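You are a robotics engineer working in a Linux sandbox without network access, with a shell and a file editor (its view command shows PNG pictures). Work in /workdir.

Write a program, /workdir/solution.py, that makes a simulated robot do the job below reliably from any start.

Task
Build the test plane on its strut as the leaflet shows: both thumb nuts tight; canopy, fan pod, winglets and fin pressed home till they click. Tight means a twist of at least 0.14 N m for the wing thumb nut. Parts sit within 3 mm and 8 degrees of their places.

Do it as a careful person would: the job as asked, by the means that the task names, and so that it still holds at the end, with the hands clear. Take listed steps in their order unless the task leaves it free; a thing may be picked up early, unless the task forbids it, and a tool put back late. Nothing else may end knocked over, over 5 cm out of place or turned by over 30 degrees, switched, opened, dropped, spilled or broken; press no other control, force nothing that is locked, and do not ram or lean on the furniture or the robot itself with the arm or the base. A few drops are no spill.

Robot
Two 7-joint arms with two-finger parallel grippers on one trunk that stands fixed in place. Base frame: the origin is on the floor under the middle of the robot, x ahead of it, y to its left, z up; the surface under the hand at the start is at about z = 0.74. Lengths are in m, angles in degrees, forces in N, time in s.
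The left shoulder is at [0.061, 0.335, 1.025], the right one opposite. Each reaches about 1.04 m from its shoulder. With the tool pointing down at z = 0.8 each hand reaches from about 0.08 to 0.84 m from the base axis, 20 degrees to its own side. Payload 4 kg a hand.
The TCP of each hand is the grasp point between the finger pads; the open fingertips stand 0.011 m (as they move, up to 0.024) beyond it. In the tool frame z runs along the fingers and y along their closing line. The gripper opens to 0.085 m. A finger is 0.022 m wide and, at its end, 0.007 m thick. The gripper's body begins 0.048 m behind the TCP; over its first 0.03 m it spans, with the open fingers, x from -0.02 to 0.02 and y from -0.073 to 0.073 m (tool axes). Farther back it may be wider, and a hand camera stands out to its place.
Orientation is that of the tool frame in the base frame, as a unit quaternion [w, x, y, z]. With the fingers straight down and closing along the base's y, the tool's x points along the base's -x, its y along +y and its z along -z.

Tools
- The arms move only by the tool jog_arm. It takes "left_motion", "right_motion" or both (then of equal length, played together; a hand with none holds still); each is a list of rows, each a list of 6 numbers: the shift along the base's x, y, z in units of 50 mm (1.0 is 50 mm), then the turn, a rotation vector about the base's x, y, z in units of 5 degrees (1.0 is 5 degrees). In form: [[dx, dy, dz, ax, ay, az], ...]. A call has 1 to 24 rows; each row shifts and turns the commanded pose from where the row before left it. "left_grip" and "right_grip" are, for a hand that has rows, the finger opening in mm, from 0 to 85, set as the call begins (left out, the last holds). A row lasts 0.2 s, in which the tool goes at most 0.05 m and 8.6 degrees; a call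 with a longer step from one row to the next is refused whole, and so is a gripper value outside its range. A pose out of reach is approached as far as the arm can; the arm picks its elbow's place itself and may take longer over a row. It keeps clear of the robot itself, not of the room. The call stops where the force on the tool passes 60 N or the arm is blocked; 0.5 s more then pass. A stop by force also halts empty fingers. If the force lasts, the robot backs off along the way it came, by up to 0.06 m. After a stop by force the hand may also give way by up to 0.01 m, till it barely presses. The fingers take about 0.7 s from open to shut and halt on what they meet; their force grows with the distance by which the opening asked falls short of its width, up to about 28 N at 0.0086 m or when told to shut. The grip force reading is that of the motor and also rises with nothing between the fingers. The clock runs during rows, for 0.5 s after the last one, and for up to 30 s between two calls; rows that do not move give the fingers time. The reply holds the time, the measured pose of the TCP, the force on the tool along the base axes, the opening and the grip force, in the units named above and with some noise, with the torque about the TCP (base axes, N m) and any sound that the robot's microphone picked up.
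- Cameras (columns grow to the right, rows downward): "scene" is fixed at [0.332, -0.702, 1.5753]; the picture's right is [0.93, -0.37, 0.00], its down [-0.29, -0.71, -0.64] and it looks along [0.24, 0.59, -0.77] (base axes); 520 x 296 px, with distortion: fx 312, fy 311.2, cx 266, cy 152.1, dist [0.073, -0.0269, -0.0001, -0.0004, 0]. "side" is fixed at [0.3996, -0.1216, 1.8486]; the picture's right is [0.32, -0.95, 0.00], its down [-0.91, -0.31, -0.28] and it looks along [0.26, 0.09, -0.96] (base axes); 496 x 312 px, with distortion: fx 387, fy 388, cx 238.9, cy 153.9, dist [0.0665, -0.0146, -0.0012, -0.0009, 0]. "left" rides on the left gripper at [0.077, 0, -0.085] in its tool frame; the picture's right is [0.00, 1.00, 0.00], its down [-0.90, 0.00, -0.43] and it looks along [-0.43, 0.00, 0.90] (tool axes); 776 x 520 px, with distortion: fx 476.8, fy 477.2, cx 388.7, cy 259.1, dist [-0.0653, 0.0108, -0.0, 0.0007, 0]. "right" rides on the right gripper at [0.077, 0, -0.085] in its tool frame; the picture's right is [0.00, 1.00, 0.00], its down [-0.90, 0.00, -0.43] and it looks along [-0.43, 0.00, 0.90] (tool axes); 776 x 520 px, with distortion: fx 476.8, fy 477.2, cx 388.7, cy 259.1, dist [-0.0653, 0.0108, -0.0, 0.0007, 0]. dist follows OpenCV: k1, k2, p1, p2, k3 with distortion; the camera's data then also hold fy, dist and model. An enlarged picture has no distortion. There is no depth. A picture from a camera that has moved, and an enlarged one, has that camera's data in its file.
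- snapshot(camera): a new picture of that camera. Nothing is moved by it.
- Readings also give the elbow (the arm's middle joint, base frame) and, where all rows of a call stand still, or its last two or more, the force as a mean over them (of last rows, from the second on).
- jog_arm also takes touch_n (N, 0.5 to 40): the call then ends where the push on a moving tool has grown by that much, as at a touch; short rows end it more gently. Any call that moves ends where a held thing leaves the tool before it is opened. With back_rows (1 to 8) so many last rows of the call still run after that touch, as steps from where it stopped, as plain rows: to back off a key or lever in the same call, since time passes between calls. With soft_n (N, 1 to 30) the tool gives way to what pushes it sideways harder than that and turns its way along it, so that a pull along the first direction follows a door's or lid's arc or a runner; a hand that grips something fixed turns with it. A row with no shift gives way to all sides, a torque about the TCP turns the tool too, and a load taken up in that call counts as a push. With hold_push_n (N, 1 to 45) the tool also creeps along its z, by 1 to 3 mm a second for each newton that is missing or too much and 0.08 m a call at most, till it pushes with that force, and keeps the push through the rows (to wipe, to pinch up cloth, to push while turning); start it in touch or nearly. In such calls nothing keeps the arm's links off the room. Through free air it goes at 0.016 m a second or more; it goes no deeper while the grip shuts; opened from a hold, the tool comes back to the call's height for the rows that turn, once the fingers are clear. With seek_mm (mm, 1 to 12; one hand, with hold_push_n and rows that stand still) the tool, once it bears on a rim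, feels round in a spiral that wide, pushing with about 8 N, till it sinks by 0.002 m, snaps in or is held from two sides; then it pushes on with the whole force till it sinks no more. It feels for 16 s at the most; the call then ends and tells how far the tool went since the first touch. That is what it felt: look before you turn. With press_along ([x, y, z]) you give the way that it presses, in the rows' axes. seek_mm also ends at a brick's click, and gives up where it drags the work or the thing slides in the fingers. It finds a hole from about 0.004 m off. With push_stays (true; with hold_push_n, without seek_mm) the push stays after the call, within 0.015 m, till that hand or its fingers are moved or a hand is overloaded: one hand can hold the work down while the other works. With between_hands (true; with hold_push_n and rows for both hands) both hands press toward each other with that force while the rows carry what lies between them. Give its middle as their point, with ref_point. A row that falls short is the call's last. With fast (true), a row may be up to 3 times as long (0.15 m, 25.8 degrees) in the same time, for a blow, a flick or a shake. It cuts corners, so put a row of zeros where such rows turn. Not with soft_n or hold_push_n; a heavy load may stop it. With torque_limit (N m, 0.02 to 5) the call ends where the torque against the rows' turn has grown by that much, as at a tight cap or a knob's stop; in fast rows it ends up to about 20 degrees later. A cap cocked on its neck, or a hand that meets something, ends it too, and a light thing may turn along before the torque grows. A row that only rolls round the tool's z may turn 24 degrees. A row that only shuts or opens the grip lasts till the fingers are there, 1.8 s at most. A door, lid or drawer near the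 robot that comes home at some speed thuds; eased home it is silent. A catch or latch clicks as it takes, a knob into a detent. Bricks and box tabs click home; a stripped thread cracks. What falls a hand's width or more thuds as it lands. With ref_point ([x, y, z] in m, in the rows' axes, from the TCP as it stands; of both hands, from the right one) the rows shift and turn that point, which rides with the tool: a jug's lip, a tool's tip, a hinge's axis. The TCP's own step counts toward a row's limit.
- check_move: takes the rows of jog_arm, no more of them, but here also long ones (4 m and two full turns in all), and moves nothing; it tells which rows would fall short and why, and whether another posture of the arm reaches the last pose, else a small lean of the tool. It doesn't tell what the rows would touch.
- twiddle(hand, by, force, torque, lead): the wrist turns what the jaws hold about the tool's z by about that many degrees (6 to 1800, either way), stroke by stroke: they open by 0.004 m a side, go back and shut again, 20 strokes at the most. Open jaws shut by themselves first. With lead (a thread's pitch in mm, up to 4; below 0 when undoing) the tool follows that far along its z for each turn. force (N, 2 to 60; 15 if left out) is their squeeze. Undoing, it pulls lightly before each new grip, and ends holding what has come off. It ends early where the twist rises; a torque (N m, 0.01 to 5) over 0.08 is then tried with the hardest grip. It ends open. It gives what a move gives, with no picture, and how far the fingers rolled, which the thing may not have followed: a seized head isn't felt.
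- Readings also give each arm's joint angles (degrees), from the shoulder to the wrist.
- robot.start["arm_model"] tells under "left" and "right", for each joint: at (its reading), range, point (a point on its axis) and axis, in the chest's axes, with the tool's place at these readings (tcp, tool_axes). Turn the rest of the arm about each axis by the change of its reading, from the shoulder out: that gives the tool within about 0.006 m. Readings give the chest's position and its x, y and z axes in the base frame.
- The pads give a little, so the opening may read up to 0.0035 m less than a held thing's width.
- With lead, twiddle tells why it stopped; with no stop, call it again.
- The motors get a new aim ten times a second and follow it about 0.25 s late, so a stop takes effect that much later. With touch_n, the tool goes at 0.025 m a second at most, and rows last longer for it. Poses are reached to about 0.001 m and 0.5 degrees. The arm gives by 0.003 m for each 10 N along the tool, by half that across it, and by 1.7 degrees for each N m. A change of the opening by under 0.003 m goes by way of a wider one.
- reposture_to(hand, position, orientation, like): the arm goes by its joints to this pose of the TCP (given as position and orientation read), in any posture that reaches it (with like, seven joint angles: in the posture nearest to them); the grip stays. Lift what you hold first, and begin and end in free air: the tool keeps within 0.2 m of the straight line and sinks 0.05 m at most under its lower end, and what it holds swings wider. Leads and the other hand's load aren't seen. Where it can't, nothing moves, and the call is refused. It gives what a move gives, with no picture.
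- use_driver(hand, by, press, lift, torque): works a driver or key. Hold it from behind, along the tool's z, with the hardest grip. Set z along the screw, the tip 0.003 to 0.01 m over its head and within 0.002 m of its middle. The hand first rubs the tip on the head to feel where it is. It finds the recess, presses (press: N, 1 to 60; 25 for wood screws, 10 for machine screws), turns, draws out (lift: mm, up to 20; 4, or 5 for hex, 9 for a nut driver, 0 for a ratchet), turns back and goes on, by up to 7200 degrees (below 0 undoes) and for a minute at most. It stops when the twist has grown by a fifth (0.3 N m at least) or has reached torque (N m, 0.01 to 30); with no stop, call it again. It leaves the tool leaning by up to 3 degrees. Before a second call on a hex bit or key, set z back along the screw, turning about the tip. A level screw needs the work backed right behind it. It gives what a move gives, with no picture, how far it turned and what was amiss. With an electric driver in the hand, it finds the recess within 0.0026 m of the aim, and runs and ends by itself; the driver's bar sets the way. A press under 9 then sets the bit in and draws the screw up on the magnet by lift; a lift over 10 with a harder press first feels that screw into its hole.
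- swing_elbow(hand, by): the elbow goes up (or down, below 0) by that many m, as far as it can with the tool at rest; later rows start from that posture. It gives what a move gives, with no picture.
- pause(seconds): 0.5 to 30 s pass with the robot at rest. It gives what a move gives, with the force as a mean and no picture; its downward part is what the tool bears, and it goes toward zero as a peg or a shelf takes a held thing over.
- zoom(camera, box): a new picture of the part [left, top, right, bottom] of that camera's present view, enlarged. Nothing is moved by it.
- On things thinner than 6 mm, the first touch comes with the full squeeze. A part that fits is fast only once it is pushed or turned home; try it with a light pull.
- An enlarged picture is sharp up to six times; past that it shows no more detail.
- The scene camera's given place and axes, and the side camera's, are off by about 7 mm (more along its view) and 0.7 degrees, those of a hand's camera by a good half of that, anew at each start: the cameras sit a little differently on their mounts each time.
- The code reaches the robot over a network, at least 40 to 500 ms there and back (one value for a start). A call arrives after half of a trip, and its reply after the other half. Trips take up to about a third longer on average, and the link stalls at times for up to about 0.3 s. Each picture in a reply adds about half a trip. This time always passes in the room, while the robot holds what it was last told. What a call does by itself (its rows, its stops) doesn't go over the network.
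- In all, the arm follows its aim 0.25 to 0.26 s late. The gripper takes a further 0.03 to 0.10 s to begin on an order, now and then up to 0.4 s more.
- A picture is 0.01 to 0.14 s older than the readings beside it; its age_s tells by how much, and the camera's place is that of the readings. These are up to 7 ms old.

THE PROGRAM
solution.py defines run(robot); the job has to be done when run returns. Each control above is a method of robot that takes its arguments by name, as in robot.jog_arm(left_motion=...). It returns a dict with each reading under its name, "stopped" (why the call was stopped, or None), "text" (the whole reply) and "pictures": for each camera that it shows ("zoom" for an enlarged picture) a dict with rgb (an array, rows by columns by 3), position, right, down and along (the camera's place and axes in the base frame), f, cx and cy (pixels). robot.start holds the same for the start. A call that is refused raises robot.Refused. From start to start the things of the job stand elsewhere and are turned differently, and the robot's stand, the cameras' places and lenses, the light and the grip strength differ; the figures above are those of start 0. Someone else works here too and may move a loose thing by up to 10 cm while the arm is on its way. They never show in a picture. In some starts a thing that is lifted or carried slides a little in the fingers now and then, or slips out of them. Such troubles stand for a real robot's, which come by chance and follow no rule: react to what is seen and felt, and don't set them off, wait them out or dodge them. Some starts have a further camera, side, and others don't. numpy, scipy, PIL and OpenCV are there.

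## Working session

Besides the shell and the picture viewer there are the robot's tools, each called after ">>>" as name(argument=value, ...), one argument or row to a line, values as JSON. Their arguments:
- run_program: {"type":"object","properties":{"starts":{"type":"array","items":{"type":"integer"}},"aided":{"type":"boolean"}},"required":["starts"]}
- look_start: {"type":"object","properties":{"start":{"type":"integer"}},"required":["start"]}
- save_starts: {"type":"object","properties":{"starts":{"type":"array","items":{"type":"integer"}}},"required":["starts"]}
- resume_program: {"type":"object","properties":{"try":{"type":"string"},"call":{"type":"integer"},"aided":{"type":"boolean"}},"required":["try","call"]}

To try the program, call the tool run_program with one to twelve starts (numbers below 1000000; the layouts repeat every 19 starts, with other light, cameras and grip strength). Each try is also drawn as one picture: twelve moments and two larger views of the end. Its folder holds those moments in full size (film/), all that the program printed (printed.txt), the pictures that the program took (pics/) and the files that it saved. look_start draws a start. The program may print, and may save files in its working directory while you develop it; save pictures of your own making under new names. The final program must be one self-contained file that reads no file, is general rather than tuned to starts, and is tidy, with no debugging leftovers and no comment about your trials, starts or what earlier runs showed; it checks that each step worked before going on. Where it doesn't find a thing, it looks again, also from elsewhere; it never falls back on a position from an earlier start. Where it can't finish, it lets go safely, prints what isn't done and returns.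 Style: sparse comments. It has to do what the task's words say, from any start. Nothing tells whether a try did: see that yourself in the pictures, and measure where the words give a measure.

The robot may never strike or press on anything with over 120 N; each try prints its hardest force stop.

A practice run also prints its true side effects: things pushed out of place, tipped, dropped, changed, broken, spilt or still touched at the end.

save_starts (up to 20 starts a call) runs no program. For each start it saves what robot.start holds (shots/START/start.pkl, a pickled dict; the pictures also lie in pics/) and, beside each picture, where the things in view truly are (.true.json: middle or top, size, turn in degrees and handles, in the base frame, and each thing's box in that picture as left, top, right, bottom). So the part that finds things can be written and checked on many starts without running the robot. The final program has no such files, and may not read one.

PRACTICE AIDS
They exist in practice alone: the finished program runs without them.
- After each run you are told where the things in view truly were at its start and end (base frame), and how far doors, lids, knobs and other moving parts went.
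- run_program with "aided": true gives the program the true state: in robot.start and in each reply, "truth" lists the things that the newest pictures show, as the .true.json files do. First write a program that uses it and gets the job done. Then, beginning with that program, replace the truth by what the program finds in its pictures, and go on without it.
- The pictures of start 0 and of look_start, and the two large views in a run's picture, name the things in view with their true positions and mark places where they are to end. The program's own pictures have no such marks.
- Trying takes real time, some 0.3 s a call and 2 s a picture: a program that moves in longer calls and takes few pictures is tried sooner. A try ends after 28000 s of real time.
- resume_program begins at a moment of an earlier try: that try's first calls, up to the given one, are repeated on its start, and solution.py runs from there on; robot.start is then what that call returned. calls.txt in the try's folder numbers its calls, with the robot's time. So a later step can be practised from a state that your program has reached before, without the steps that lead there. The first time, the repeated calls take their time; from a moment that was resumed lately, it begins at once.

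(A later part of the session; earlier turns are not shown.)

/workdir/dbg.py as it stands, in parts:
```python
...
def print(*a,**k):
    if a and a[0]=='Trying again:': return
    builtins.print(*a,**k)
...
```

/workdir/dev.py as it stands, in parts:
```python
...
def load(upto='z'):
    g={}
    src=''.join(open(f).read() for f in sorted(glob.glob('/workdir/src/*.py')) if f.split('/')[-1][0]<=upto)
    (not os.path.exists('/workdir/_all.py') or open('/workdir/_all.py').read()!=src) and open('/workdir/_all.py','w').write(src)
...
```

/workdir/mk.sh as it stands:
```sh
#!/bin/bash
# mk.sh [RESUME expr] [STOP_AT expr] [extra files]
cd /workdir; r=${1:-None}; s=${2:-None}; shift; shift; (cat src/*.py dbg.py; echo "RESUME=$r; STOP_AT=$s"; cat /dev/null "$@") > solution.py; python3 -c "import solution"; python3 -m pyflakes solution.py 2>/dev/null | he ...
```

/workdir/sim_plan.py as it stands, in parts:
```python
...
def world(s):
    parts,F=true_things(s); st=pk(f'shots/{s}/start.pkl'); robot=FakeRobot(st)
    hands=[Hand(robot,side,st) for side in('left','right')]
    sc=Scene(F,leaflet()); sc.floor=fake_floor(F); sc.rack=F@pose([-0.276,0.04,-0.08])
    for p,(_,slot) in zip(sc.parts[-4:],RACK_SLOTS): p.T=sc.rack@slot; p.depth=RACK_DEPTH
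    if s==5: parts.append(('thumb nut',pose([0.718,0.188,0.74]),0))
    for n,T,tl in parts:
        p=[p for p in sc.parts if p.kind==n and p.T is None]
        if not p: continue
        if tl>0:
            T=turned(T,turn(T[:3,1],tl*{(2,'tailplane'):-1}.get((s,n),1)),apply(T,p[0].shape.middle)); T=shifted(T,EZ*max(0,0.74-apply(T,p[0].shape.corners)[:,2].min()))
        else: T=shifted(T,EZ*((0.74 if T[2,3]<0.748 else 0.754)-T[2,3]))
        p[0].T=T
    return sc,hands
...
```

```bash
cd /workdir && sed -i "s/Hand(robot,side,st)/Hand(robot,side,st,Ear())/" sim_plan.py && ./mk.sh None None && python3 - <<'E'
import pickle
st=pickle.load(open('/workdir/shots/0/start.pkl','rb')); print('text' in st, list(st)[:30])
E
```

```text
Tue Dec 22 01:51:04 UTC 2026
True ['stopped', 'text', 't', 'left_position', 'left_orientation', 'left_ft_force', 'left_moment', 'left_grip_width', 'left_grasp_force', 'left_joint angles', 'left_elbow', 'right_position', 'right_orientation', 'right_ft_force', 'right_moment', 'right_grip_width', 'right_grasp_force', 'right_joint angles', 'right_elbow', 'chest position', 'chest axes', 'pictures', 'arm_model']
```

>>> run_program(
  starts=[52,53,55],
  aided=true,
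)

```text
start 52: the program ran to its end; ended at 1149 s after 486 calls; force stops 0; side effects: none; picture: runs/034_start52/film.png
truly, at the start (base frame, m): nose weight middle [0.394, -0.085, 0.751], turned 179.0 degrees; flight battery middle [0.655, -0.162, 0.755], turned -84.0 degrees; receiver middle [0.558, -0.177, 0.755], turned 93.0 degrees; tail servo middle [0.763, -0.244, 0.755], turned -36.0 degrees; tail servo middle [0.43, -0.482, 0.755], turned -143.0 degrees; main wing middle [0.563, 0.274, 0.765], turned 81.0 degrees; tailplane middle [0.608, 0.409, 0.742], turned -67.0 degrees; aerial middle [0.715, -0.285, 0.776], turned -90.0 degrees; canopy middle [0.478, -0.015, 0.752], turned 171.0 degrees; fan pod middle [0.774, -0.32, 0.763], turned 33.0 degrees; tail fin middle [0.585, -0.287, 0.779], turned -90.0 degrees; wing thumb nut middle [0.762, -0.12, 0.746], turned -95.0 degrees; wing thumb nut middle [0.526, -0.095, 0.746], turned 71.0 degrees; winglet middle [0.63, -0.288, 0.77], turned -90.0 degrees; winglet middle [0.673, -0.288, 0.77], turned -90.0 degrees
truly, at the end (base frame, m): nose weight middle [0.625, 0.117, 0.824], turned -90.0 degrees; flight battery middle [0.625, 0.083, 0.821], turned -90.0 degrees; receiver middle [0.625, 0.049, 0.821], turned 90.0 degrees; tail servo middle [0.625, -0.066, 0.82], turned -90.0 degrees; tail servo middle [0.625, -0.102, 0.82], turned -90.0 degrees; main wing middle [0.625, -0.009, 0.831], turned -90.0 degrees; tailplane middle [0.625, -0.19, 0.822], turned -90.0 degrees; aerial middle [0.625, -0.127, 0.838], turned -90.0 degrees; canopy middle [0.625, 0.083, 0.832], turned -90.0 degrees; fan pod middle [0.625, -0.007, 0.857], turned -90.0 degrees; tail fin middle [0.625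, -0.192, 0.847], turned -90.0 degrees; wing thumb nut middle [0.587, -0.006, 0.835], turned -170.0 degrees; wing thumb nut middle [0.663, -0.006, 0.835], turned -55.0 degrees; winglet middle [0.484, -0.012, 0.843], turned -91.0 degrees; winglet middle [0.766, -0.014, 0.843], turned -91.0 degrees
The test plane is built.
sim time 1149.4 calls 486 pictures 81 cpu 137

start 53: the program ran to its end; ended at 1015 s after 447 calls; force stops 0; side effects: none; picture: runs/034_start53/film.png
truly, at the start (base frame, m): nose weight middle [0.403, -0.191, 0.751], turned 30.0 degrees; flight battery middle [0.51, -0.335, 0.755], turned 130.0 degrees; receiver middle [0.758, -0.185, 0.755], turned -28.0 degrees; tail servo middle [0.845, -0.355, 0.755], turned 91.0 degrees; tail servo middle [0.505, -0.427, 0.755], turned -2.0 degrees; main wing middle [0.675, 0.255, 0.766], turned -90.0 degrees; tailplane middle [0.757, 0.344, 0.751], turned -110.0 degrees; aerial middle [0.765, -0.285, 0.776], turned -90.0 degrees; canopy middle [0.522, -0.157, 0.752], turned 116.0 degrees; fan pod middle [0.834, -0.435, 0.763], turned 73.0 degrees; tail fin middle [0.635, -0.287, 0.779], turned -90.0 degrees; wing thumb nut middle [0.899, -0.269, 0.746], turned 164.0 degrees; wing thumb nut middle [0.721, -0.136, 0.746], turned 117.0 degrees; winglet middle [0.68, -0.288, 0.77], turned -90.0 degrees; winglet middle [0.723, -0.288, 0.77], turned -90.0 degrees
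truly, at the end (base frame, m): nose weight middle [0.675, 0.117, 0.824], turned 90.0 degrees; flight battery middle [0.675, 0.082, 0.821], turned -90.0 degrees; receiver middle [0.675, 0.049, 0.821], turned 90.0 degrees; tail servo middle [0.675, -0.101, 0.82], turned -90.0 degrees; tail servo middle [0.675, -0.066, 0.82], turned -90.0 degrees; main wing middle [0.675, -0.009, 0.831], turned -90.0 degrees; tailplane middle [0.675, -0.189, 0.822], turned -90.0 degrees; aerial middle [0.675, -0.127, 0.838], turned -90.0 degrees; canopy middle [0.675, 0.083, 0.832], turned -90.0 degrees; fan pod middle [0.675, -0.007, 0.857], turned -90.0 degrees; tail fin middle [0.675, -0.192, 0.847], turned -90.0 degrees; wing thumb nut middle [0.713, -0.006, 0.835], turned 103.0 degrees; wing thumb nut middle [0.637, -0.006, 0.835], turned -175.0 degrees; winglet middle [0.816, -0.013, 0.843], turned -90.0 degrees; winglet middle [0.534, -0.013, 0.843], turned -90.0 degrees
The test plane is built.
sim time 1014.6 calls 447 pictures 71 cpu 99

start 55: the program ran to its end; ended at 962 s after 405 calls; force stops 0; side effects: none; picture: runs/034_start55/film.png
truly, at the start (base frame, m): nose weight middle [0.694, -0.369, 0.751], turned -149.0 degrees; flight battery middle [0.528, -0.073, 0.755], turned 49.0 degrees; receiver middle [0.528, -0.141, 0.755], turned 14.0 degrees; tail servo middle [0.567, -0.381, 0.755], turned -66.0 degrees; tail servo middle [0.827, -0.335, 0.755], turned 112.0 degrees; main wing middle [0.731, 0.143, 0.752], turned 6.0 degrees; tailplane middle [0.809, 0.341, 0.742], turned -103.0 degrees; aerial middle [0.765, -0.285, 0.776], turned -90.0 degrees; canopy middle [0.576, 0.099, 0.752], turned 96.0 degrees; fan pod middle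 [0.757, -0.447, 0.763], turned -8.0 degrees; tail fin middle [0.635, -0.287, 0.779], turned -90.0 degrees; wing thumb nut middle [0.58, -0.164, 0.746], turned -17.0 degrees; wing thumb nut middle [0.434, -0.401, 0.746], turned 23.0 degrees; winglet middle [0.68, -0.288, 0.77], turned -90.0 degrees; winglet middle [0.723, -0.288, 0.77], turned -90.0 degrees
truly, at the end (base frame, m): nose weight middle [0.675, 0.117, 0.824], turned 90.0 degrees; flight battery middle [0.675, 0.083, 0.821], turned 90.0 degrees; receiver middle [0.675, 0.049, 0.821], turned 90.0 degrees; tail servo middle [0.675, -0.066, 0.82], turned -90.0 degrees; tail servo middle [0.675, -0.101, 0.82], turned -90.0 degrees; main wing middle [0.675, -0.01, 0.831], turned -90.0 degrees; tailplane middle [0.675, -0.189, 0.822], turned -90.0 degrees; aerial middle [0.675, -0.126, 0.838], turned -90.0 degrees; canopy middle [0.675, 0.083, 0.832], turned -90.0 degrees; fan pod middle [0.675, -0.008, 0.857], turned -90.0 degrees; tail fin middle [0.675, -0.192, 0.847], turned -90.0 degrees; wing thumb nut middle [0.637, -0.006, 0.835], turned 60.0 degrees; wing thumb nut middle [0.713, -0.006, 0.835], turned 16.0 degrees; winglet middle [0.816, -0.012, 0.843], turned -90.0 degrees; winglet middle [0.534, -0.014, 0.843], turned -90.0 degrees
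The test plane is built.
sim time 962.4 calls 405 pictures 62 cpu 86
```

```bash
cd /workdir; ls runs/034_start55 | grep -v '^v[0-9]\|^state'; for s in 52 53 55; do echo == $s; grep -n '!!\|relay\|PRESS\|FOUND\|DRAG\|TOP' runs/034_start$s/log.txt | cut -c1-170; done
```

```text
calls.txt
film
film.png
fits.pk
log.txt
pics
printed.txt
solution.py
== 52
93:== MOVE battery right relay w44 sqTrue tilt 15/15 cost 1.8 from [ 655.3 -162.6  740.1] [95.1  0.   0. ] to [500. 120. 740.] [30.  0.  0.]
130:   hold battery !! SLID [-0.4  1.3  2.6] [ 0.1  0.3 -0. ] true ([0.0, 0.5, 3.6], 0, 0)
146:== MOVE receiver right relay w14 sqTrue tilt 0/0 cost 0.5 from [ 557.4 -177.3  740.1] [93.3  0.  -0. ] to [500. 100. 740.] [0. 0. 0.]
212:!! TROUBLE a part slipped out of the fingers
213:!! step a part slipped out of the fingers
237:!! NOT SITS servo False ([0.763, -0.244, 0.755], -36.0, 0)
238:!! NOT DONE servo
259:== FOUND servo [579.4 186.  745.9] up [ 0. -1. -0.] tilt 90 score 0.74 alike 0.87 12.1s true ([0.58, 0.186, 0.746], -71.0, 90)
290:== MOVE servo left relay w32 sqTrue tilt 25/65 cost 2.4 from [593.4 190.7 745.9] [108.6  -0.  -90. ] to [ 340. -180.  740.] [120.   0.   0.]
473:!! TROUBLE the fingers missed the thumb nut
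474:!! step the fingers missed the thumb nut
491:== FOUND thumb nut [528.5 -37.6 745.9] up [ 0. -0.  1.] tilt 0 score 0.87 alike 0.94 8.6s true ([0.528, -0.038, 0.746], 72.0, 0)
== 53
184:== MOVE servo right relay w32 sqTrue tilt 15/15 cost 1.7 from [ 845.5 -355.6  740. ] [-88.8   0.    0. ] to [440. -40. 740.] [-30.   0.   0.]
277:== MOVE thumb nut right relay w20 sqTrue tilt 0/0 cost 0.1 from [ 720.9 -135.8  739.9] [0. 0. 0.] to [440.   0. 740.] [0. 0. 0.]
316:   hold tailplane !! SLID [ 1.  -0.3  0.1] [ 0.  -5.  -0.1] true ([-0.2, -0.6, 2.7], 4, 0)
591:== MOVE fan pod right relay w41 sqTrue tilt 15/15 cost 0.9 from [ 834. -435.  740.] [-108.5   -0.     0. ] to [419.7  -0.5 740. ] [60.  0.  0.]
== 55
314:   hold wing !! SLID [-0.7 -0.1 -0.1] [ 0.1 -4.4 -0.1] true ([-0.1, 0.5, -0.5], 0, 0)
528:   hold winglet !! SLID [ 0.9 -0.1 -0.9] [-0.4  0.7 -0.1] true ([0.6, -0.1, -0.7], 2, 2)
```

>>> run_program(
  starts=[57,58,59,61,63,65],
  aided=true,
)

```text
start 57: the program ran to its end; ended at 1045 s after 461 calls; force stops 0; side effects: none; picture: runs/035_start57/film.png
truly, at the start (base frame, m): nose weight middle [0.581, -0.482, 0.751], turned 27.0 degrees; flight battery middle [0.765, -0.431, 0.755], turned -153.0 degrees; receiver middle [0.858, -0.317, 0.755], turned -164.0 degrees; tail servo middle [0.728, -0.216, 0.755], turned 81.0 degrees; tail servo middle [0.529, -0.204, 0.755], turned -107.0 degrees; main wing middle [0.518, 0.138, 0.752], turned -100.0 degrees; tailplane middle [0.559, 0.302, 0.742], turned -66.0 degrees; aerial middle [0.765, -0.285, 0.776], turned -90.0 degrees; canopy middle [0.795, 0.069, 0.752], turned -122.0 degrees; fan pod middle [0.726, -0.134, 0.763], turned 46.0 degrees; tail fin middle [0.635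, -0.287, 0.779], turned -90.0 degrees; wing thumb nut middle [0.589, 0.039, 0.746], turned 69.0 degrees; wing thumb nut middle [0.566, -0.365, 0.746], turned -115.0 degrees; winglet middle [0.68, -0.288, 0.77], turned -90.0 degrees; winglet middle [0.723, -0.288, 0.77], turned -90.0 degrees; sensor board middle [0.6, -0.715, 0.761], turned -90.0 degrees
truly, at the end (base frame, m): nose weight middle [0.675, 0.117, 0.824], turned -90.0 degrees; flight battery middle [0.675, 0.082, 0.821], turned 90.0 degrees; receiver middle [0.675, 0.049, 0.821], turned -90.0 degrees; tail servo middle [0.675, -0.101, 0.82], turned -90.0 degrees; tail servo middle [0.675, -0.066, 0.82], turned -90.0 degrees; main wing middle [0.676, -0.01, 0.831], turned -90.0 degrees; tailplane middle [0.675, -0.189, 0.822], turned -90.0 degrees; aerial middle [0.675, -0.126, 0.838], turned -91.0 degrees; canopy middle [0.675, 0.083, 0.832], turned -90.0 degrees; fan pod middle [0.676, -0.008, 0.857], turned -90.0 degrees; tail fin middle [0.675, -0.192, 0.847], turned -90.0 degrees; wing thumb nut middle [0.713, -0.006, 0.835], turned 128.0 degrees; wing thumb nut middle [0.637, -0.006, 0.835], turned -44.0 degrees; winglet middle [0.817, -0.013, 0.843], turned -89.0 degrees; winglet middle [0.535, -0.014, 0.843], turned -90.0 degrees
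The test plane is built.
sim time 1045.3 calls 461 pictures 73 cpu 112

start 58: the program ran to its end; ended at 1157 s after 481 calls; force stops 0; side effects: none; picture: runs/035_start58/film.png
truly, at the start (base frame, m): nose weight middle [0.53, -0.336, 0.751], turned 60.0 degrees; flight battery middle [0.462, -0.227, 0.755], turned -44.0 degrees; receiver middle [0.716, -0.1, 0.755], turned -128.0 degrees; tail servo middle [0.603, -0.43, 0.755], turned -155.0 degrees; tail servo middle [0.554, -0.138, 0.755], turned -46.0 degrees; main wing middle [0.719, 0.249, 0.766], turned -84.0 degrees; tailplane middle [0.67, 0.387, 0.742], turned -82.0 degrees; aerial middle [0.765, -0.285, 0.776], turned -90.0 degrees; canopy middle [0.543, 0.079, 0.752], turned 126.0 degrees; fan pod middle [0.586, -0.055, 0.763], turned 32.0 degrees; tail fin middle [0.635, -0.287, 0.779], turned -90.0 degrees; wing thumb nut middle [0.76, -0.163, 0.746], turned 28.0 degrees; wing thumb nut middle [0.778, -0.031, 0.746], turned 43.0 degrees; winglet middle [0.68, -0.288, 0.77], turned -90.0 degrees; winglet middle [0.723, -0.288, 0.77], turned -90.0 degrees
truly, at the end (base frame, m): flight battery middle [0.675, 0.083, 0.821], turned -90.0 degrees; receiver middle [0.675, 0.049, 0.821], turned -90.0 degrees; tail servo middle [0.675, -0.101, 0.82], turned -90.0 degrees; tail servo middle [0.675, -0.065, 0.82], turned -90.0 degrees; main wing middle [0.674, -0.009, 0.831], turned -90.0 degrees; tailplane middle [0.675, -0.19, 0.822], turned -90.0 degrees; aerial middle [0.675, -0.127, 0.838], turned -90.0 degrees; canopy middle [0.675, 0.083, 0.832], turned -90.0 degrees; fan pod middle [0.674, -0.007, 0.857], turned -90.0 degrees; tail fin middle [0.675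, -0.192, 0.847], turned -90.0 degrees; wing thumb nut middle [0.713, -0.006, 0.835], turned -25.0 degrees; wing thumb nut middle [0.637, -0.006, 0.835], turned 98.0 degrees; winglet middle [0.533, -0.013, 0.843], turned -90.0 degrees
The test plane is built.
sim time 1157.0 calls 481 pictures 75 cpu 122

start 59: the program ran to its end; ended at 566 s after 259 calls; force stops 0; side effects: none; picture: runs/035_start59/film.png
truly, at the start (base frame, m): nose weight middle [0.757, 0.115, 0.751], turned -5.0 degrees; flight battery middle [0.601, 0.069, 0.755], turned -9.0 degrees; receiver middle [0.727, 0.057, 0.755], turned 129.0 degrees; tail servo middle [0.356, 0.082, 0.755], turned -99.0 degrees; tail servo middle [0.498, 0.296, 0.755], turned -128.0 degrees; main wing middle [0.471, 0.498, 0.752], turned 127.0 degrees; tailplane middle [0.667, 0.771, 0.753], turned -64.0 degrees; aerial middle [0.715, 0.165, 0.776], turned -90.0 degrees; canopy middle [0.7, 0.555, 0.752], turned -87.0 degrees; fan pod middle [0.512, -0.006, 0.763], turned -36.0 degrees; tail fin middle [0.585, 0.163, 0.779], turned -90.0 degrees; wing thumb nut middle [0.727, 0.275, 0.746], turned 143.0 degrees; wing thumb nut middle [0.662, 0.314, 0.746], turned 157.0 degrees; winglet middle [0.63, 0.161, 0.77], turned -90.0 degrees; winglet middle [0.673, 0.161, 0.77], turned -90.0 degrees; scanner base middle [0.6, -0.48, 0.767], turned -90.0 degrees
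truly, at the end (base frame, m): nose weight middle [0.625, 0.566, 0.824], turned -90.0 degrees; flight battery middle [0.625, 0.532, 0.821], turned -90.0 degrees; receiver middle [0.625, 0.498, 0.821], turned 90.0 degrees; tail servo middle [0.625, 0.348, 0.82], turned -90.0 degrees; tail servo middle [0.625, 0.384, 0.82], turned -90.0 degrees; main wing middle [0.471, 0.498, 0.752], turned 127.0 degrees; tailplane middle [0.674, 0.765, 0.75], turned -73.0 degrees; aerial middle [0.715, 0.165, 0.776], turned -90.0 degrees; canopy middle [0.625, 0.533, 0.832], turned -90.0 degrees; fan pod middle [0.512, -0.006, 0.763], turned -36.0 degrees; tail fin middle [0.585, 0.163, 0.779], turned -90.0 degrees; wing thumb nut middle [0.727, 0.275, 0.746], turned 143.0 degrees; wing thumb nut middle [0.442, 0.221, 0.746], turned 157.0 degrees; winglet middle [0.63, 0.161, 0.77], turned -90.0 degrees; winglet middle [0.673, 0.161, 0.77], turned -90.0 degrees; leaflet middle [0.904, 0.43, 0.873], turned -90.0 degrees
stopped on purpose
sim time 565.5 calls 259 pictures 60 cpu 106

start 61: the program ran to its end; ended at 1122 s after 449 calls; force stops 0; side effects: none; picture: runs/035_start61/film.png
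truly, at the start (base frame, m): nose weight middle [0.446, -0.179, 0.751], turned 57.0 degrees; flight battery middle [0.49, -0.522, 0.755], turned 28.0 degrees; receiver middle [0.7, -0.283, 0.755], turned -97.0 degrees; tail servo middle [0.817, -0.436, 0.755], turned 69.0 degrees; tail servo middle [0.483, -0.239, 0.755], turned 88.0 degrees; main wing middle [0.625, 0.155, 0.766], turned -90.0 degrees; tailplane middle [0.674, 0.285, 0.742], turned -89.0 degrees; aerial middle [0.715, -0.385, 0.776], turned -90.0 degrees; canopy middle [0.44, 0.038, 0.752], turned -39.0 degrees; fan pod middle [0.523, -0.055, 0.763], turned -112.0 degrees; tail fin middle [0.585, -0.387, 0.779], turned -90.0 degrees; wing thumb nut middle [0.537, -0.124, 0.746], turned -143.0 degrees; wing thumb nut middle [0.714, -0.005, 0.746], turned 172.0 degrees; winglet middle [0.63, -0.388, 0.77], turned -90.0 degrees; winglet middle [0.673, -0.388, 0.77], turned -90.0 degrees
truly, at the end (base frame, m): nose weight middle [0.625, 0.017, 0.824], turned 90.0 degrees; flight battery middle [0.625, -0.017, 0.821], turned 90.0 degrees; receiver middle [0.625, -0.051, 0.821], turned 90.0 degrees; tail servo middle [0.625, -0.201, 0.82], turned -90.0 degrees; tail servo middle [0.625, -0.165, 0.82], turned -90.0 degrees; main wing middle [0.625, -0.109, 0.831], turned -90.0 degrees; tailplane middle [0.625, -0.29, 0.822], turned -89.0 degrees; aerial middle [0.625, -0.227, 0.838], turned -90.0 degrees; canopy middle [0.625, -0.017, 0.832], turned -90.0 degrees; fan pod middle [0.625, -0.107, 0.857], turned -90.0 degrees; tail fin middle [0.625, -0.292, 0.847], turned -90.0 degrees; wing thumb nut middle [0.587, -0.106, 0.835], turned -115.0 degrees; wing thumb nut middle [0.663, -0.106,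 0.835], turned -75.0 degrees; winglet middle [0.484, -0.113, 0.843], turned -90.0 degrees; winglet middle [0.766, -0.112, 0.843], turned -90.0 degrees
The test plane is built.
sim time 1122.2 calls 449 pictures 74 cpu 96

start 63: the program ran to its end; ended at 1038 s after 434 calls; force stops 0; side effects: none; picture: runs/035_start63/film.png
truly, at the start (base frame, m): nose weight middle [0.401, -0.315, 0.751], turned 10.0 degrees; flight battery middle [0.525, -0.148, 0.755], turned 48.0 degrees; receiver middle [0.675, -0.427, 0.755], turned 171.0 degrees; tail servo middle [0.512, -0.316, 0.755], turned 91.0 degrees; tail servo middle [0.709, -0.56, 0.755], turned -45.0 degrees; main wing middle [0.508, 0.074, 0.752], turned -164.0 degrees; tailplane middle [0.632, 0.334, 0.742], turned -103.0 degrees; aerial middle [0.765, -0.335, 0.776], turned -90.0 degrees; canopy middle [0.559, -0.233, 0.752], turned -176.0 degrees; fan pod middle [0.52, -0.397, 0.763], turned -130.0 degrees; tail fin middle [0.635, -0.337, 0.779], turned -90.0 degrees; wing thumb nut middle [0.596, -0.122, 0.746], turned -11.0 degrees; wing thumb nut middle [0.778, -0.253, 0.746], turned 36.0 degrees; winglet middle [0.68, -0.339, 0.77], turned -90.0 degrees; winglet middle [0.723, -0.339, 0.77], turned -90.0 degrees
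truly, at the end (base frame, m): nose weight middle [0.675, 0.066, 0.824], turned 90.0 degrees; flight battery middle [0.675, 0.033, 0.821], turned 90.0 degrees; receiver middle [0.675, -0.001, 0.821], turned 90.0 degrees; tail servo middle [0.675, -0.116, 0.82], turned -90.0 degrees; tail servo middle [0.675, -0.152, 0.82], turned -90.0 degrees; main wing middle [0.675, -0.06, 0.831], turned -90.0 degrees; tailplane middle [0.675, -0.24, 0.822], turned -90.0 degrees; aerial middle [0.675, -0.177, 0.838], turned -90.0 degrees; canopy middle [0.675, 0.033, 0.832], turned -90.0 degrees; fan pod middle [0.675, -0.058, 0.857], turned -90.0 degrees; tail fin middle [0.675, -0.242, 0.847], turned -90.0 degrees; wing thumb nut middle [0.713, -0.056, 0.835], turned -111.0 degrees; wing thumb nut middle [0.637, -0.056, 0.835], turned -166.0 degrees; winglet middle [0.816, -0.062, 0.843], turned -90.0 degrees; winglet middle [0.534, -0.064, 0.843], turned -90.0 degrees
The test plane is built.
sim time 1038.3 calls 434 pictures 73 cpu 120

start 65: the program ran to its end; ended at 1421 s after 590 calls; force stops 0; side effects: none; picture: runs/035_start65/film.png
truly, at the start (base frame, m): nose weight middle [0.861, -0.191, 0.751], turned 38.0 degrees; flight battery middle [0.444, -0.424, 0.755], turned 86.0 degrees; receiver middle [0.546, -0.383, 0.755], turned 44.0 degrees; tail servo middle [0.453, -0.109, 0.755], turned -81.0 degrees; tail servo middle [0.646, -0.42, 0.755], turned 66.0 degrees; main wing middle [0.718, 0.181, 0.76], turned 1.0 degrees; tailplane middle [0.573, 0.364, 0.75], turned -98.0 degrees; aerial middle [0.715, -0.235, 0.776], turned -90.0 degrees; canopy middle [0.451, 0.16, 0.752], turned 180.0 degrees; fan pod middle [0.398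, -0.126, 0.763], turned -107.0 degrees; tail fin middle [0.585, -0.237, 0.779], turned -90.0 degrees; wing thumb nut middle [0.505, -0.122, 0.746], turned 107.0 degrees; wing thumb nut middle [0.485, 0.096, 0.746], turned 96.0 degrees; winglet middle [0.63, -0.238, 0.77], turned -90.0 degrees; winglet middle [0.673, -0.238, 0.77], turned -90.0 degrees; leaflet middle [0.879, 0.091, 0.873], turned -86.0 degrees
truly, at the end (base frame, m): nose weight middle [0.625, 0.167, 0.824], turned 90.0 degrees; flight battery middle [0.625, 0.133, 0.821], turned 90.0 degrees; receiver middle [0.625, 0.099, 0.821], turned 89.0 degrees; tail servo middle [0.625, -0.015, 0.82], turned -90.0 degrees; tail servo middle [0.625, -0.052, 0.82], turned -90.0 degrees; main wing middle [0.624, 0.041, 0.831], turned -90.0 degrees; tailplane middle [0.625, -0.14, 0.822], turned -90.0 degrees; canopy middle [0.625, 0.133, 0.832], turned -90.0 degrees; fan pod middle [0.624, 0.043, 0.857], turned -90.0 degrees; tail fin middle [0.625, -0.142, 0.847], turned -90.0 degrees; wing thumb nut middle [0.663, 0.044, 0.835], turned 179.0 degrees; wing thumb nut middle [0.587, 0.044, 0.835], turned 151.0 degrees; winglet middle [0.483, 0.037, 0.843], turned -90.0 degrees; winglet middle [0.765, 0.037, 0.843], turned -90.0 degrees
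The test plane is built.
sim time 1421.2 calls 590 pictures 101 cpu 189
```

```bash
cd /workdir; for s in 57 58 59 61 63 65; do echo == $s; grep -n '!!\|relay\|PRESS\|FOUND\|DRAG\|TOP' runs/035_start$s/log.txt | cut -c1-190; done; ls runs/035_start58/film
```

```text
== 57
107:!! TROUBLE the fingers missed the battery
108:!! step the fingers missed the battery
125:== FOUND battery [ 718.5 -408.6  754.8] up [-0.  0.  1.] tilt 0 score 0.68 alike 0.97 8.4s true ([0.718, -0.408, 0.755], -146.0, 0)
218:== MOVE servo right relay w12 sqTrue tilt 30/30 cost 1.1 from [ 728.2 -216.9  740.3] [-97.2   0.    0. ] to [460. -80. 740.] [0. 0. 0.]
330:== MOVE fan pod right relay w50 sqFalse tilt 0/0 cost 1.3 from [ 726.6 -135.4  740. ] [-134.   -0.    0.] to [440.5 -60.3 740. ] [150.  -0.   0.]
613:   hold winglet !! SLID [-0.  -0.2 -1. ] [0.2 0.5 0.1] true ([1.1, 0.2, -0.0], 1, 0)
== 58
128:== MOVE receiver right relay w23 sqFalse tilt 0/0 cost 1.7 from [716.3 -99.1 740.1] [52.4  0.  -0. ] to [440.  20. 740.] [-30.   0.  -0.]
281:== MOVE tailplane left relay w40 sqTrue tilt 0/0 cost 0.0 from [669.5 387.5 740.8] [97.9 -0.   0. ] to [420. -80. 740.] [0. 0. 0.]
350:== MOVE fan pod right relay w30 sqTrue tilt 0/0 cost 0.0 from [585.8 -55.2 740.1] [-147.4   -0.     0. ] to [440.3 -60.5 740. ] [120.   0.   0.]
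373:== MOVE thumb nut right relay w20 sqTrue tilt 15/15 cost 0.5 from [777.7 -30.  739.9] [-0. -0.  0.] to [440.  40. 740.] [120.   0.   0.]
740:== PRESS
== 59
105:== FOUND nose weight [756.8 114.6 751. ] up [ 0. -0.  1.] tilt 0 score 0.82 alike 0.87 7.8s true ([0.757, 0.115, 0.751], -5.0, 0)
259:== MOVE canopy left relay w38 sqFalse tilt 14/14 cost 1.8 from [700.  554.6 739.9] [92.9 -0.   0. ] to [400. 220. 740.] [-0. -0.  0.]
309:== MOVE thumb nut left relay w20 sqTrue tilt 15/15 cost 0.5 from [661.6 313.4 739.9] [ 0. -0. -0.] to [440. 220. 740.] [0. 0. 0.]
343:!! TROUBLE the fingers missed the tailplane
344:!! step the fingers missed the tailplane
378:!! TROUBLE the fingers missed the tailplane
379:!! step the fingers missed the tailplane
401:== MOVE tailplane left relay w40 sqTrue tilt 40/35 cost 1.2 from [674.3 760.7 747.8] [116.3 -21.   -0. ] to [440. 100. 740.] [-30.   0.   0.]
413:!! TROUBLE the fingers missed the tailplane
414:!! step the fingers missed the tailplane
== 61
106:   hold battery !! SLID [ 0.1 -1.   2.7] [-0.  -2.6  0. ] true ([0.6, -0.4, 1.7], 1, 0)
185:== MOVE servo right relay w32 sqTrue tilt 10/10 cost 1.6 from [ 817.2 -437.1  740.3] [-115.1   -0.     0. ] to [ 380. -100.  740.] [-30.   0.   0.]
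276:== MOVE tailplane left relay w40 sqTrue tilt 0/0 cost 1.1 from [673.3 284.2 740.8] [91.2  0.  -0. ] to [380. -80. 740.] [120.   0.   0.]
346:== MOVE thumb nut right relay w20 sqTrue tilt 0/0 cost 0.0 from [ 536.2 -124.2  740.1] [0. 0. 0.] to [ 380. -120.  740.] [0. 0. 0.]
368:== MOVE fan pod right relay w30 sqTrue tilt 0/0 cost 0.0 from [522.  -55.1 740. ] [67.9 -0.   0. ] to [540.3  59.5 740. ] [120.   0.   0.]
== 63
199:!! TROUBLE the servo has moved
200:!! step the servo has moved
231:== FOUND servo [ 709.2 -560.1  755. ] up [-0. -0.  1.] tilt 0 score 0.74 alike 0.66 11.1s true ([0.709, -0.56, 0.755], -45.0, 0)
300:== MOVE tailplane left relay w40 sqTrue tilt 0/0 cost 0.6 from [632.4 333.9 740.9] [76.6  0.   0. ] to [ 420. -140.  740.] [0. 0. 0.]
== 65
147:!! TROUBLE a part slipped out of the fingers
148:!! step a part slipped out of the fingers
167:== FOUND receiver [ 560.  -244.1  773.8] up [-0.04 -0.03  1.  ] tilt 3 score 0.96 alike 0.87 14.6s true ([0.56, -0.245, 0.773], 59.0, 0)
171:== TOP True [-0.04 -0.03  1.  ] ([0.56, -0.245, 0.773], 59.0, 0)
172:== MOVE receiver right relay w14 sqFalse tilt 3/3 cost 1.5 from [ 559.9 -243.4  759. ] [-120.5    2.1   -1.7] to [499.4 -40.4 740.6] [-0.   2.1 -1.7]
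209:== FOUND receiver [499.8 -40.3 754.8] up [-0. -0.  1.] tilt 0 score 0.84 alike 0.91 11.8s true ([0.499, -0.041, 0.755], 180.0, 0)
213:== TOP True [-0. -0.  1.] ([0.499, -0.041, 0.755], 180.0, 0)
288:!! TROUBLE a part slipped out of the fingers
289:!! step a part slipped out of the fingers
306:== FOUND servo [ 682.5 -444.8  755.6] up [-0.96 -0.    0.29] tilt 73 score 0.77 alike 0.76 8.8s true ([0.682, -0.445, 0.755], 40.0, 72)
392:!! TROUBLE the fingers missed the tailplane
393:!! step the fingers missed the tailplane
415:== FOUND tailplane [571.  362.9 750.3] up [0.36 0.   0.93] tilt 21 score 0.89 alike 0.97 6.2s true ([0.571, 0.363, 0.75], -112.0, 21)
427:== MOVE tailplane left relay w40 sqTrue tilt 32/25 cost 2.3 from [571.3 363.6 748.4] [ 68.5 -21.2   0. ] to [380.   0. 740.] [90.  0.  0.]
439:!! TROUBLE the fingers missed the tailplane
440:!! step the fingers missed the tailplane
462:== FOUND tailplane [569.6 364.3 750.6] up [ 0.38 -0.    0.93] tilt 22 score 0.89 alike 0.97 8.6s true ([0.569, 0.364, 0.75], -100.0, 22)
475:== DRAG tailplane left [569.7 365.2 748.4] [ 80.3 -22.3  -0. ] to [529.7 365.2 748.4] [ 80.3 -22.3  -0. ] tool [570.5 381.  787. ] [ 120.    0. -180.]
508:== DRAG tailplane left [564.5 358.3 740.8] [79.3 -0.   0. ] to [470.6 392.5 740.8] [79.3 -0.   0. ] tool [564.  357.4 772.7] [  0.   0. 180.]
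533:== FOUND tailplane [494.1 386.9 743.8] up [0. 0. 1.] tilt 0 score 0.98 alike 0.95 7.0s true ([0.494, 0.387, 0.742], -101.0, 0)
561:   hold tailplane !! SLID [-1.  -0.2  2.4] [-0.  -1.4  0.2] true ([-1.8, -0.2, 2.6], 2, 0)
804:   hold winglet !! SLID [-0.2  0.1 -0.9] [1.2 0.3 0.2] true ([1.1, 0.0, -0.3], 2, 2)
00_0s.png
01_49s.png
02_84s.png
03_156s.png
04_225s.png
05_282s.png
06_392s.png
07_485s.png
08_673s.png
09_932s.png
10_1041s.png
11_1157s.png
```

View /workdir/runs/035_start58/film.png

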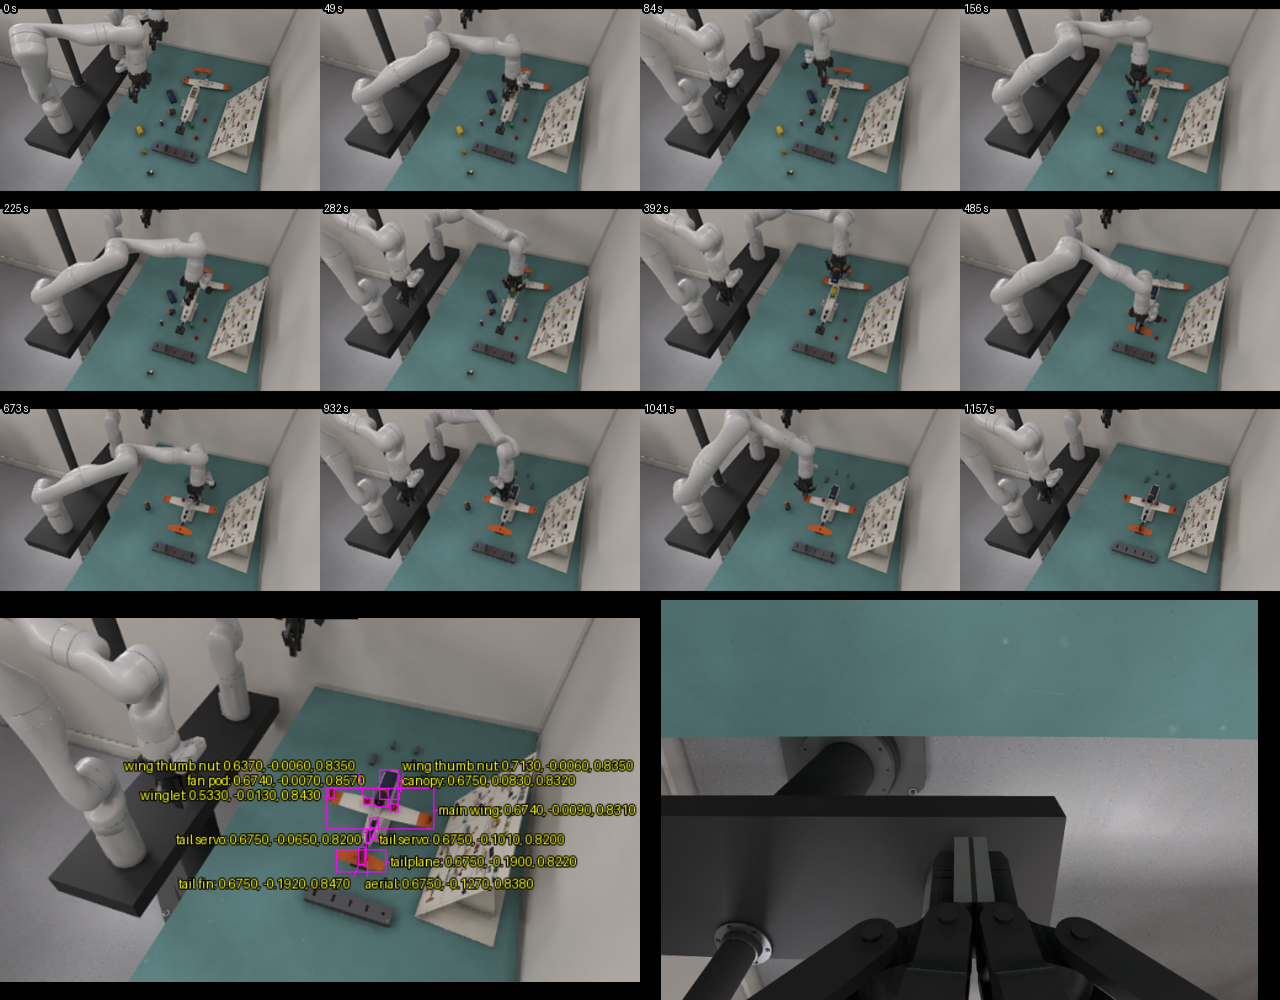

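```bash
cd /workdir && grep -c snap runs/035_start*/log.txt; grep -n 'SITS' runs/035_start65/log.txt | tail -2 | cut -c1-200;  grep -n 'SITS' runs/035_start58/log.txt | cut -c1-200; sed -n 322,416p runs/035_start59/log.txt | cut -c1-210
```

```text
runs/035_start57/log.txt:5
runs/035_start58/log.txt:6
runs/035_start59/log.txt:1
runs/035_start61/log.txt:5
runs/035_start63/log.txt:5
runs/035_start65/log.txt:5
786:== SITS thumb nut [-0.   0.3 -0.1] [ 0.   0.1 -0.2] ([0.587, 0.044, 0.835], 151.0, 0)
878:== SITS aerial [ 0.5 -0.4  0.1] [ 0.  -0.6 -0.4] ([0.625, -0.077, 0.838], -90.0, 0)
92:== SITS nose weight [ 0.1 -0.2  0.5] [179.8   0.    0.1] ([0.675, 0.117, 0.824], -91.0, 0)
125:== SITS battery [ 0.1 -0.2  0.6] [ 0.  -0.7  0. ] ([0.675, 0.083, 0.821], -90.0, 0)
176:== SITS receiver [0.1 0.  0. ] [ 0.  -0.3  0.1] ([0.675, 0.049, 0.821], -90.0, 0)
207:== SITS servo [ 0.1 -0.4  0.1] [-0.1  0.1 -0.1] ([0.675, -0.065, 0.82], -90.0, 0)
237:== SITS servo [-0.  -0.1  0.2] [ 0.   0.  -0.1] ([0.675, -0.101, 0.82], -90.0, 0)
337:== SITS tailplane [-0.4 -0.2  0.8] [-0.1 -0.1  0.1] ([0.675, -0.19, 0.822], -90.0, 0)
426:== SITS wing [-0.2  0.7 -0.4] [ 0.1  0.6 -0.2] ([0.674, -0.009, 0.832], -90.0, 0)
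454:== SITS thumb nut [-0.1  0.3  5. ] [ 0.  -0.1 -0.1] ([0.637, -0.006, 0.84], 124.0, 0)
485:== SITS thumb nut [-0.6  0.1  5.4] [-30.   -0.    0.1] ([0.713, -0.006, 0.84], 9.0, 0)
540:== SITS thumb nut [-0.6  0.1  0.5] [-0.  -0.2  0.1] ([0.713, -0.006, 0.835], -25.0, 0)
600:== SITS thumb nut [-0.5  0.5 -0.2] [-0.  -0.2 -0.1] ([0.637, -0.006, 0.835], 98.0, 0)
694:== SITS aerial [-0.1 -0.1  0.2] [-0.  -0.2  0.1] ([0.675, -0.127, 0.838], -90.0, 0)
739:== SITS fin [0.3 0.4 1.1] [ 0.2 -0.1 -0.6] ([0.675, -0.192, 0.848], -90.0, 0)
   hold thumb nut  [-0.6  0.9 -0. ] [-0.  0.  0.] true ([-0.2, -0.1, -0.6], 0, 0)
#198 t450 jog_ l touch_n=2 motion=3 -> [446.9 221.8 773.3] tilt15 F [0.3, 0.1, -0.8] w18.4 J [ -2. -11.]
#199 t452 jog_ l touch_n=1.5 motion=7 -> [447.1 221.  767.6] tilt15 F [1.2, 0.6, 0.2] w18.4 J [ -2. -11.] stopped in row 7 (left hand): TOUCH; 
#200 t453 jog_ l motion=1 grip=34.0 -> [447.1 221.1 767.6] tilt15 F [0.8, -0.2, 0.6] w34.1 J [ -2. -11.]
#201 t455 jog_ l motion=6 -> [466.4 221.7 836.1] tilt15 F [-0.2, 0.4, 0.2] w34.1 J [ -2. -11.]
#202 picture v202 zoom
   fit check thumb nut score 0.94 n56 moved [1.  0.3 0. ] [-0.  0.  0.]
   alike 0.89 365
-- state 202
== MOVE tailplane left mount w40 sqTrue tilt 34/5 cost 0.8 from [666.7 771.7 751.6] [116.4 -33.5  -0.1] to [626.  258.8 819.9] [90.4 -0.  -0. ]
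#203 t460 jog_ l motion=16 grip=54.0 -> [662.5 709.7 971.7] tilt34 F [1.3, 0.3, 0.5] w53.9 J [18. -2.]
#204 t461 repo l  -> [661.4 711.1 970.6] tilt34 F [-0.2, 0.4, -0.3] w53.9 J [ 2. -5.]
#205 t463 jog_ l motion=6 -> [685.1 717.8 835.4] tilt34 F [-0.1, -0.1, -1.2] w53.9 J [  3. -11.]
#206 picture v206 zoom
   fit check tailplane score 0.92 n841 moved [-0. -0. -0.] [-0. -0.  0.]
   alike 0.94 4552
#207 t467 jog_ l touch_n=4 motion=9 -> [675.  752.7 782.5] tilt34 F [1.1, -0.8, 0.5] w53.9 J [  4. -12.]
#208 t468 jog_ l touch_n=4 motion=2 -> [674.7 754.9 778.5] tilt34 F [-0.8, -0.2, 0.0] w53.9 J [  4. -11.]
#209 t470 jog_ l motion=3 grip=0.0 -> [674.6 755.  778.4] tilt34 F [0.2, 0.2, 0.4] w0.0 J [  4. -12.]
#210 t472 jog_ l motion=1 grip=54.0 -> [674.6 755.  778.4] tilt34 F [-0.2, 0.0, 0.3] w54.6 J [  4. -12.]
#211 t473 jog_ l motion=6 -> [686.1 718.3 836.6] tilt34 F [0.1, 0.4, -0.1] w54.6 J [  4. -11.]
!! TROUBLE the fingers missed the tailplane
!! step the fingers missed the tailplane
-- state 211
#212 t476 jog_ l motion=10 grip=85.0 -> [657.3 759.6 971.6] tilt19 F [0.7, -0.1, 0.3] w85.2 J [-24.  34.]
#213 t478 repo l  -> [656.2 760.6 970.5] tilt19 F [0.1, 0.2, -0.3] w85.2 J [-0. 42.]
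#214 t479 jog_ l motion=3 -> [656.4 760.3 934.4] tilt19 F [0.1, -0.1, -0.2] w85.2 J [-1. 44.]
#215 picture v215 wide
  sightings tailplane 2 0 [] true ([0.667, 0.771, 0.753], -64.0, 34)
#216 t483 jog_ l motion=14 grip=85.0 -> [628.4 793.7 970.4] tilt15 F [-0.2, -0.7, 0.3] w85.2 J [ 18. -44.]
#217 t485 repo l  -> [627.4 794.1 970.1] tilt15 F [0.5, -0.4, 0.1] w85.2 J [  2. -49.]
#218 t486 jog_ l motion=3 -> [627.9 794.4 929.1] tilt15 F [0.9, -0.6, 1.0] w85.2 J [  2. -49.]
#219 picture v219 wide
  recognise tailplane 2 () {} [666.1 772.4 747.9] [116.4 -24.4  -0. ] 0.6s
  sightings tailplane 2 2 [[668.0, 770.0, 750.0]] true ([0.667, 0.771, 0.753], -64.0, 34)
#220 t489 jog_ l motion=6 grip=85.0 -> [623.9 786.4 970. ] tilt15 F [-0.3, 0.9, -0.3] w85.2 J [  4. -72.]
#221 t491 jog_ l motion=5 -> [623.  783.3 877.4] tilt15 F [-0.7, 0.3, -0.3] w85.2 J [  2. -71.]
#222 picture v222 zoom
#223 t496 jog_ l motion=24 grip=85.0 -> [660.5 729.  969.9] tilt10 F [-0.6, -0.3, -0.8] w85.2 J [-2. 79.]
#224 t498 jog_ l motion=2 grip=85.0 -> [665.5 724.4 970.7] tilt12 F [0.1, -1.3, -0.8] w85.2 J [-5. 93.]
#225 t499 jog_ l motion=5 -> [665.1 725.1 875.9] tilt12 F [0.9, 0.3, 0.0] w85.2 J [-5. 90.]
#226 picture v226 zoom
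   fit either_end tailplane score 0.59 n591 moved [1.2 0.1 1.5] [-0.3 -1.8  0.5]
   fit either_end tailplane score 0.53 n587 moved [0.2 0.3 2.2] [-0.2  7.4 -0.5]
== MOVE tailplane left mount w40 sqTrue tilt 33/20 cost 1.1 from [665.8 772.8 749.8] [116.9 -26.2  -0.5] to [626.  258.8 819.9] [90.4 -0.  -0. ]
#227 t504 jog_ l motion=15 grip=54.0 -> [659.6 722.3 970. ] tilt33 F [0.5, -0.3, 0.6] w54.4 J [24. -1.]
#228 t506 repo l  -> [659.  721.9 970.2] tilt33 F [0.4, -0.7, -0.5] w54.4 J [ -0. -13.]
#229 t508 jog_ l motion=6 -> [658.4 722.2 835.8] tilt33 F [0.2, -0.8, -0.1] w54.4 J [  5. -23.]
#230 picture v230 zoom
   fit check tailplane score 0.62 n844 moved [-0.5 -0.1 -0.3] [ 0.4  0.1 -0.7]
   alike 0.94 4653
#231 t512 jog_ l touch_n=4 motion=9 -> [667.5 755.8 780.2] tilt32 F [-0.1, 0.3, 0.5] w54.4 J [  5. -21.]
#232 t514 jog_ l touch_n=4 motion=2 -> [668.4 758.6 776.9] tilt32 F [-0.7, 0.1, 0.4] w54.4 J [  5. -21.]
#233 t516 jog_ l motion=3 grip=0.0 -> [669.7 757.  779.9] tilt32 F [0.3, -2.7, 4.7] w0.0 J [  4. -21.]
#234 t518 jog_ l motion=1 grip=54.0 -> [669.7 757.4 779.1] tilt32 F [0.0, 0.4, -1.2] w53.9 J [  4. -21.]
#235 t519 jog_ l motion=6 -> [659.2 722.1 836.7] tilt32 F [0.3, 1.0, -0.2] w53.9 J [  5. -22.]
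!! TROUBLE the fingers missed the tailplane
!! step the fingers missed the tailplane
-- state 235
#236 t522 jog_ l motion=9 grip=85.0 -> [656.6 762.1 971.4] tilt19 F [0.1, 0.1, -0.5] w85.6 J [-23.  35.]
#237 t524 repo l  -> [655.4 761.7 970.9] tilt19 F [0.0, 0.5, -0.3] w85.6 J [-0. 43.]
#238 t525 jog_ l motion=3 -> [655.5 762.6 933.3] tilt19 F [-0.2, 0.2, -0.5] w85.6 J [-1. 44.]
#239 picture v239 wide
  sightings tailplane 2 0 [] true ([0.675, 0.761, 0.75], -64.0, 21)
#240 t529 jog_ l motion=14 grip=85.0 -> [628.  794.4 970. ] tilt15 F [0.4, -0.3, -0.8] w85.6 J [ 18. -44.]
#241 t530 repo l  -> [627.7 794.9 970.4] tilt15 F [-0.3, 0.4, -0.9] w85.6 J [  1. -50.]
#242 t532 jog_ l motion=3 -> [627.1 794.8 928.9] tilt15 F [0.5, 0.0, -0.6] w85.6 J [  2. -49.]
#243 picture v243 wide
  recognise tailplane 2 () {} [673.9 760.8 744.4] [116.3 -11.3   0. ] 0.7s
  sightings tailplane 2 2 [[675.0, 759.0, 746.0]] true ([0.675, 0.761, 0.75], -64.0, 21)
#244 t535 jog_ l motion=6 grip=85.0 -> [627.4 770.9 970.6] tilt10 F [-0.2, 0.9, 0.1] w85.6 J [  4. -75.]
#245 t537 jog_ l motion=5 -> [639.6 781.2 874.6] tilt11 F [1.0, 0.4, -0.2] w85.6 J [  4. -73.]
#246 picture v246 zoom
#247 t543 jog_ l motion=24 grip=85.0 -> [668.5 720.1 970.8] tilt10 F [0.6, -0.6, 0.1] w85.6 J [-1. 78.]
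#248 t544 jog_ l motion=2 grip=85.0 -> [672.7 714.9 970.9] tilt12 F [0.1, -0.3, 0.5] w85.6 J [-4. 92.]
#249 t546 jog_ l motion=5 -> [672.4 714.5 872.7] tilt12 F [-0.4, 0.6, -1.1] w85.6 J [-4. 90.]
#250 picture v250 zoom
   fit either_end tailplane score 0.89 n675 moved [ 0.4 -0.3  3.4] [-0.  -9.7 -0. ]
   fit either_end tailplane score 0.52 n647 moved [-0. -0.  0.] [0.  0.1 0. ]
== MOVE tailplane left relay w40 sqTrue tilt 40/35 cost 1.2 from [674.3 760.7 747.8] [116.3 -21.   -0. ] to [440. 100. 740.] [-30.   0.   0.]
#251 t551 jog_ l motion=15 grip=54.0 -> [643.9 713.1 970.4] tilt40 F [0.6, 0.5, -0.3] w53.9 J [26.  4.]
#252 t554 repo l  -> [644.9 711.9 969.7] tilt40 F [0.0, 0.7, -0.2] w53.9 J [  1. -23.]
#253 t556 jog_ l motion=6 -> [643.8 711.1 830.2] tilt40 F [-0.2, -0.7, -0.5] w53.9 J [ 20. -38.]
#254 picture v254 zoom
   fit check tailplane score 0.88 n925 moved [0.  0.1 0. ] [-0. -0.  0.]
   alike 0.94 4568
#255 t560 jog_ l touch_n=4 motion=9 -> [670.3 745.1 778.4] tilt40 F [0.1, 0.2, -0.1] w53.9 J [ 18. -38.]
#256 t561 jog_ l touch_n=4 motion=2 -> [671.7 748.1 775.2] tilt40 F [-0.4, -0.5, 0.1] w53.9 J [ 18. -37.]
#257 t562 jog_ l motion=3 grip=0.0 -> [672.  748.3 775.5] tilt40 F [0.4, 0.1, 1.7] w0.1 J [ 18. -38.]
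#258 t564 jog_ l motion=1 grip=54.0 -> [671.8 748.5 774.5] tilt40 F [-0.1, 0.2, 1.0] w54.2 J [ 18. -38.]
#259 t566 jog_ l motion=6 -> [645.3 712.  828.3] tilt40 F [-0.6, -0.6, 0.2] w54.2 J [ 20. -38.]
!! TROUBLE the fingers missed the tailplane
!! step the fingers missed the tailplane
```

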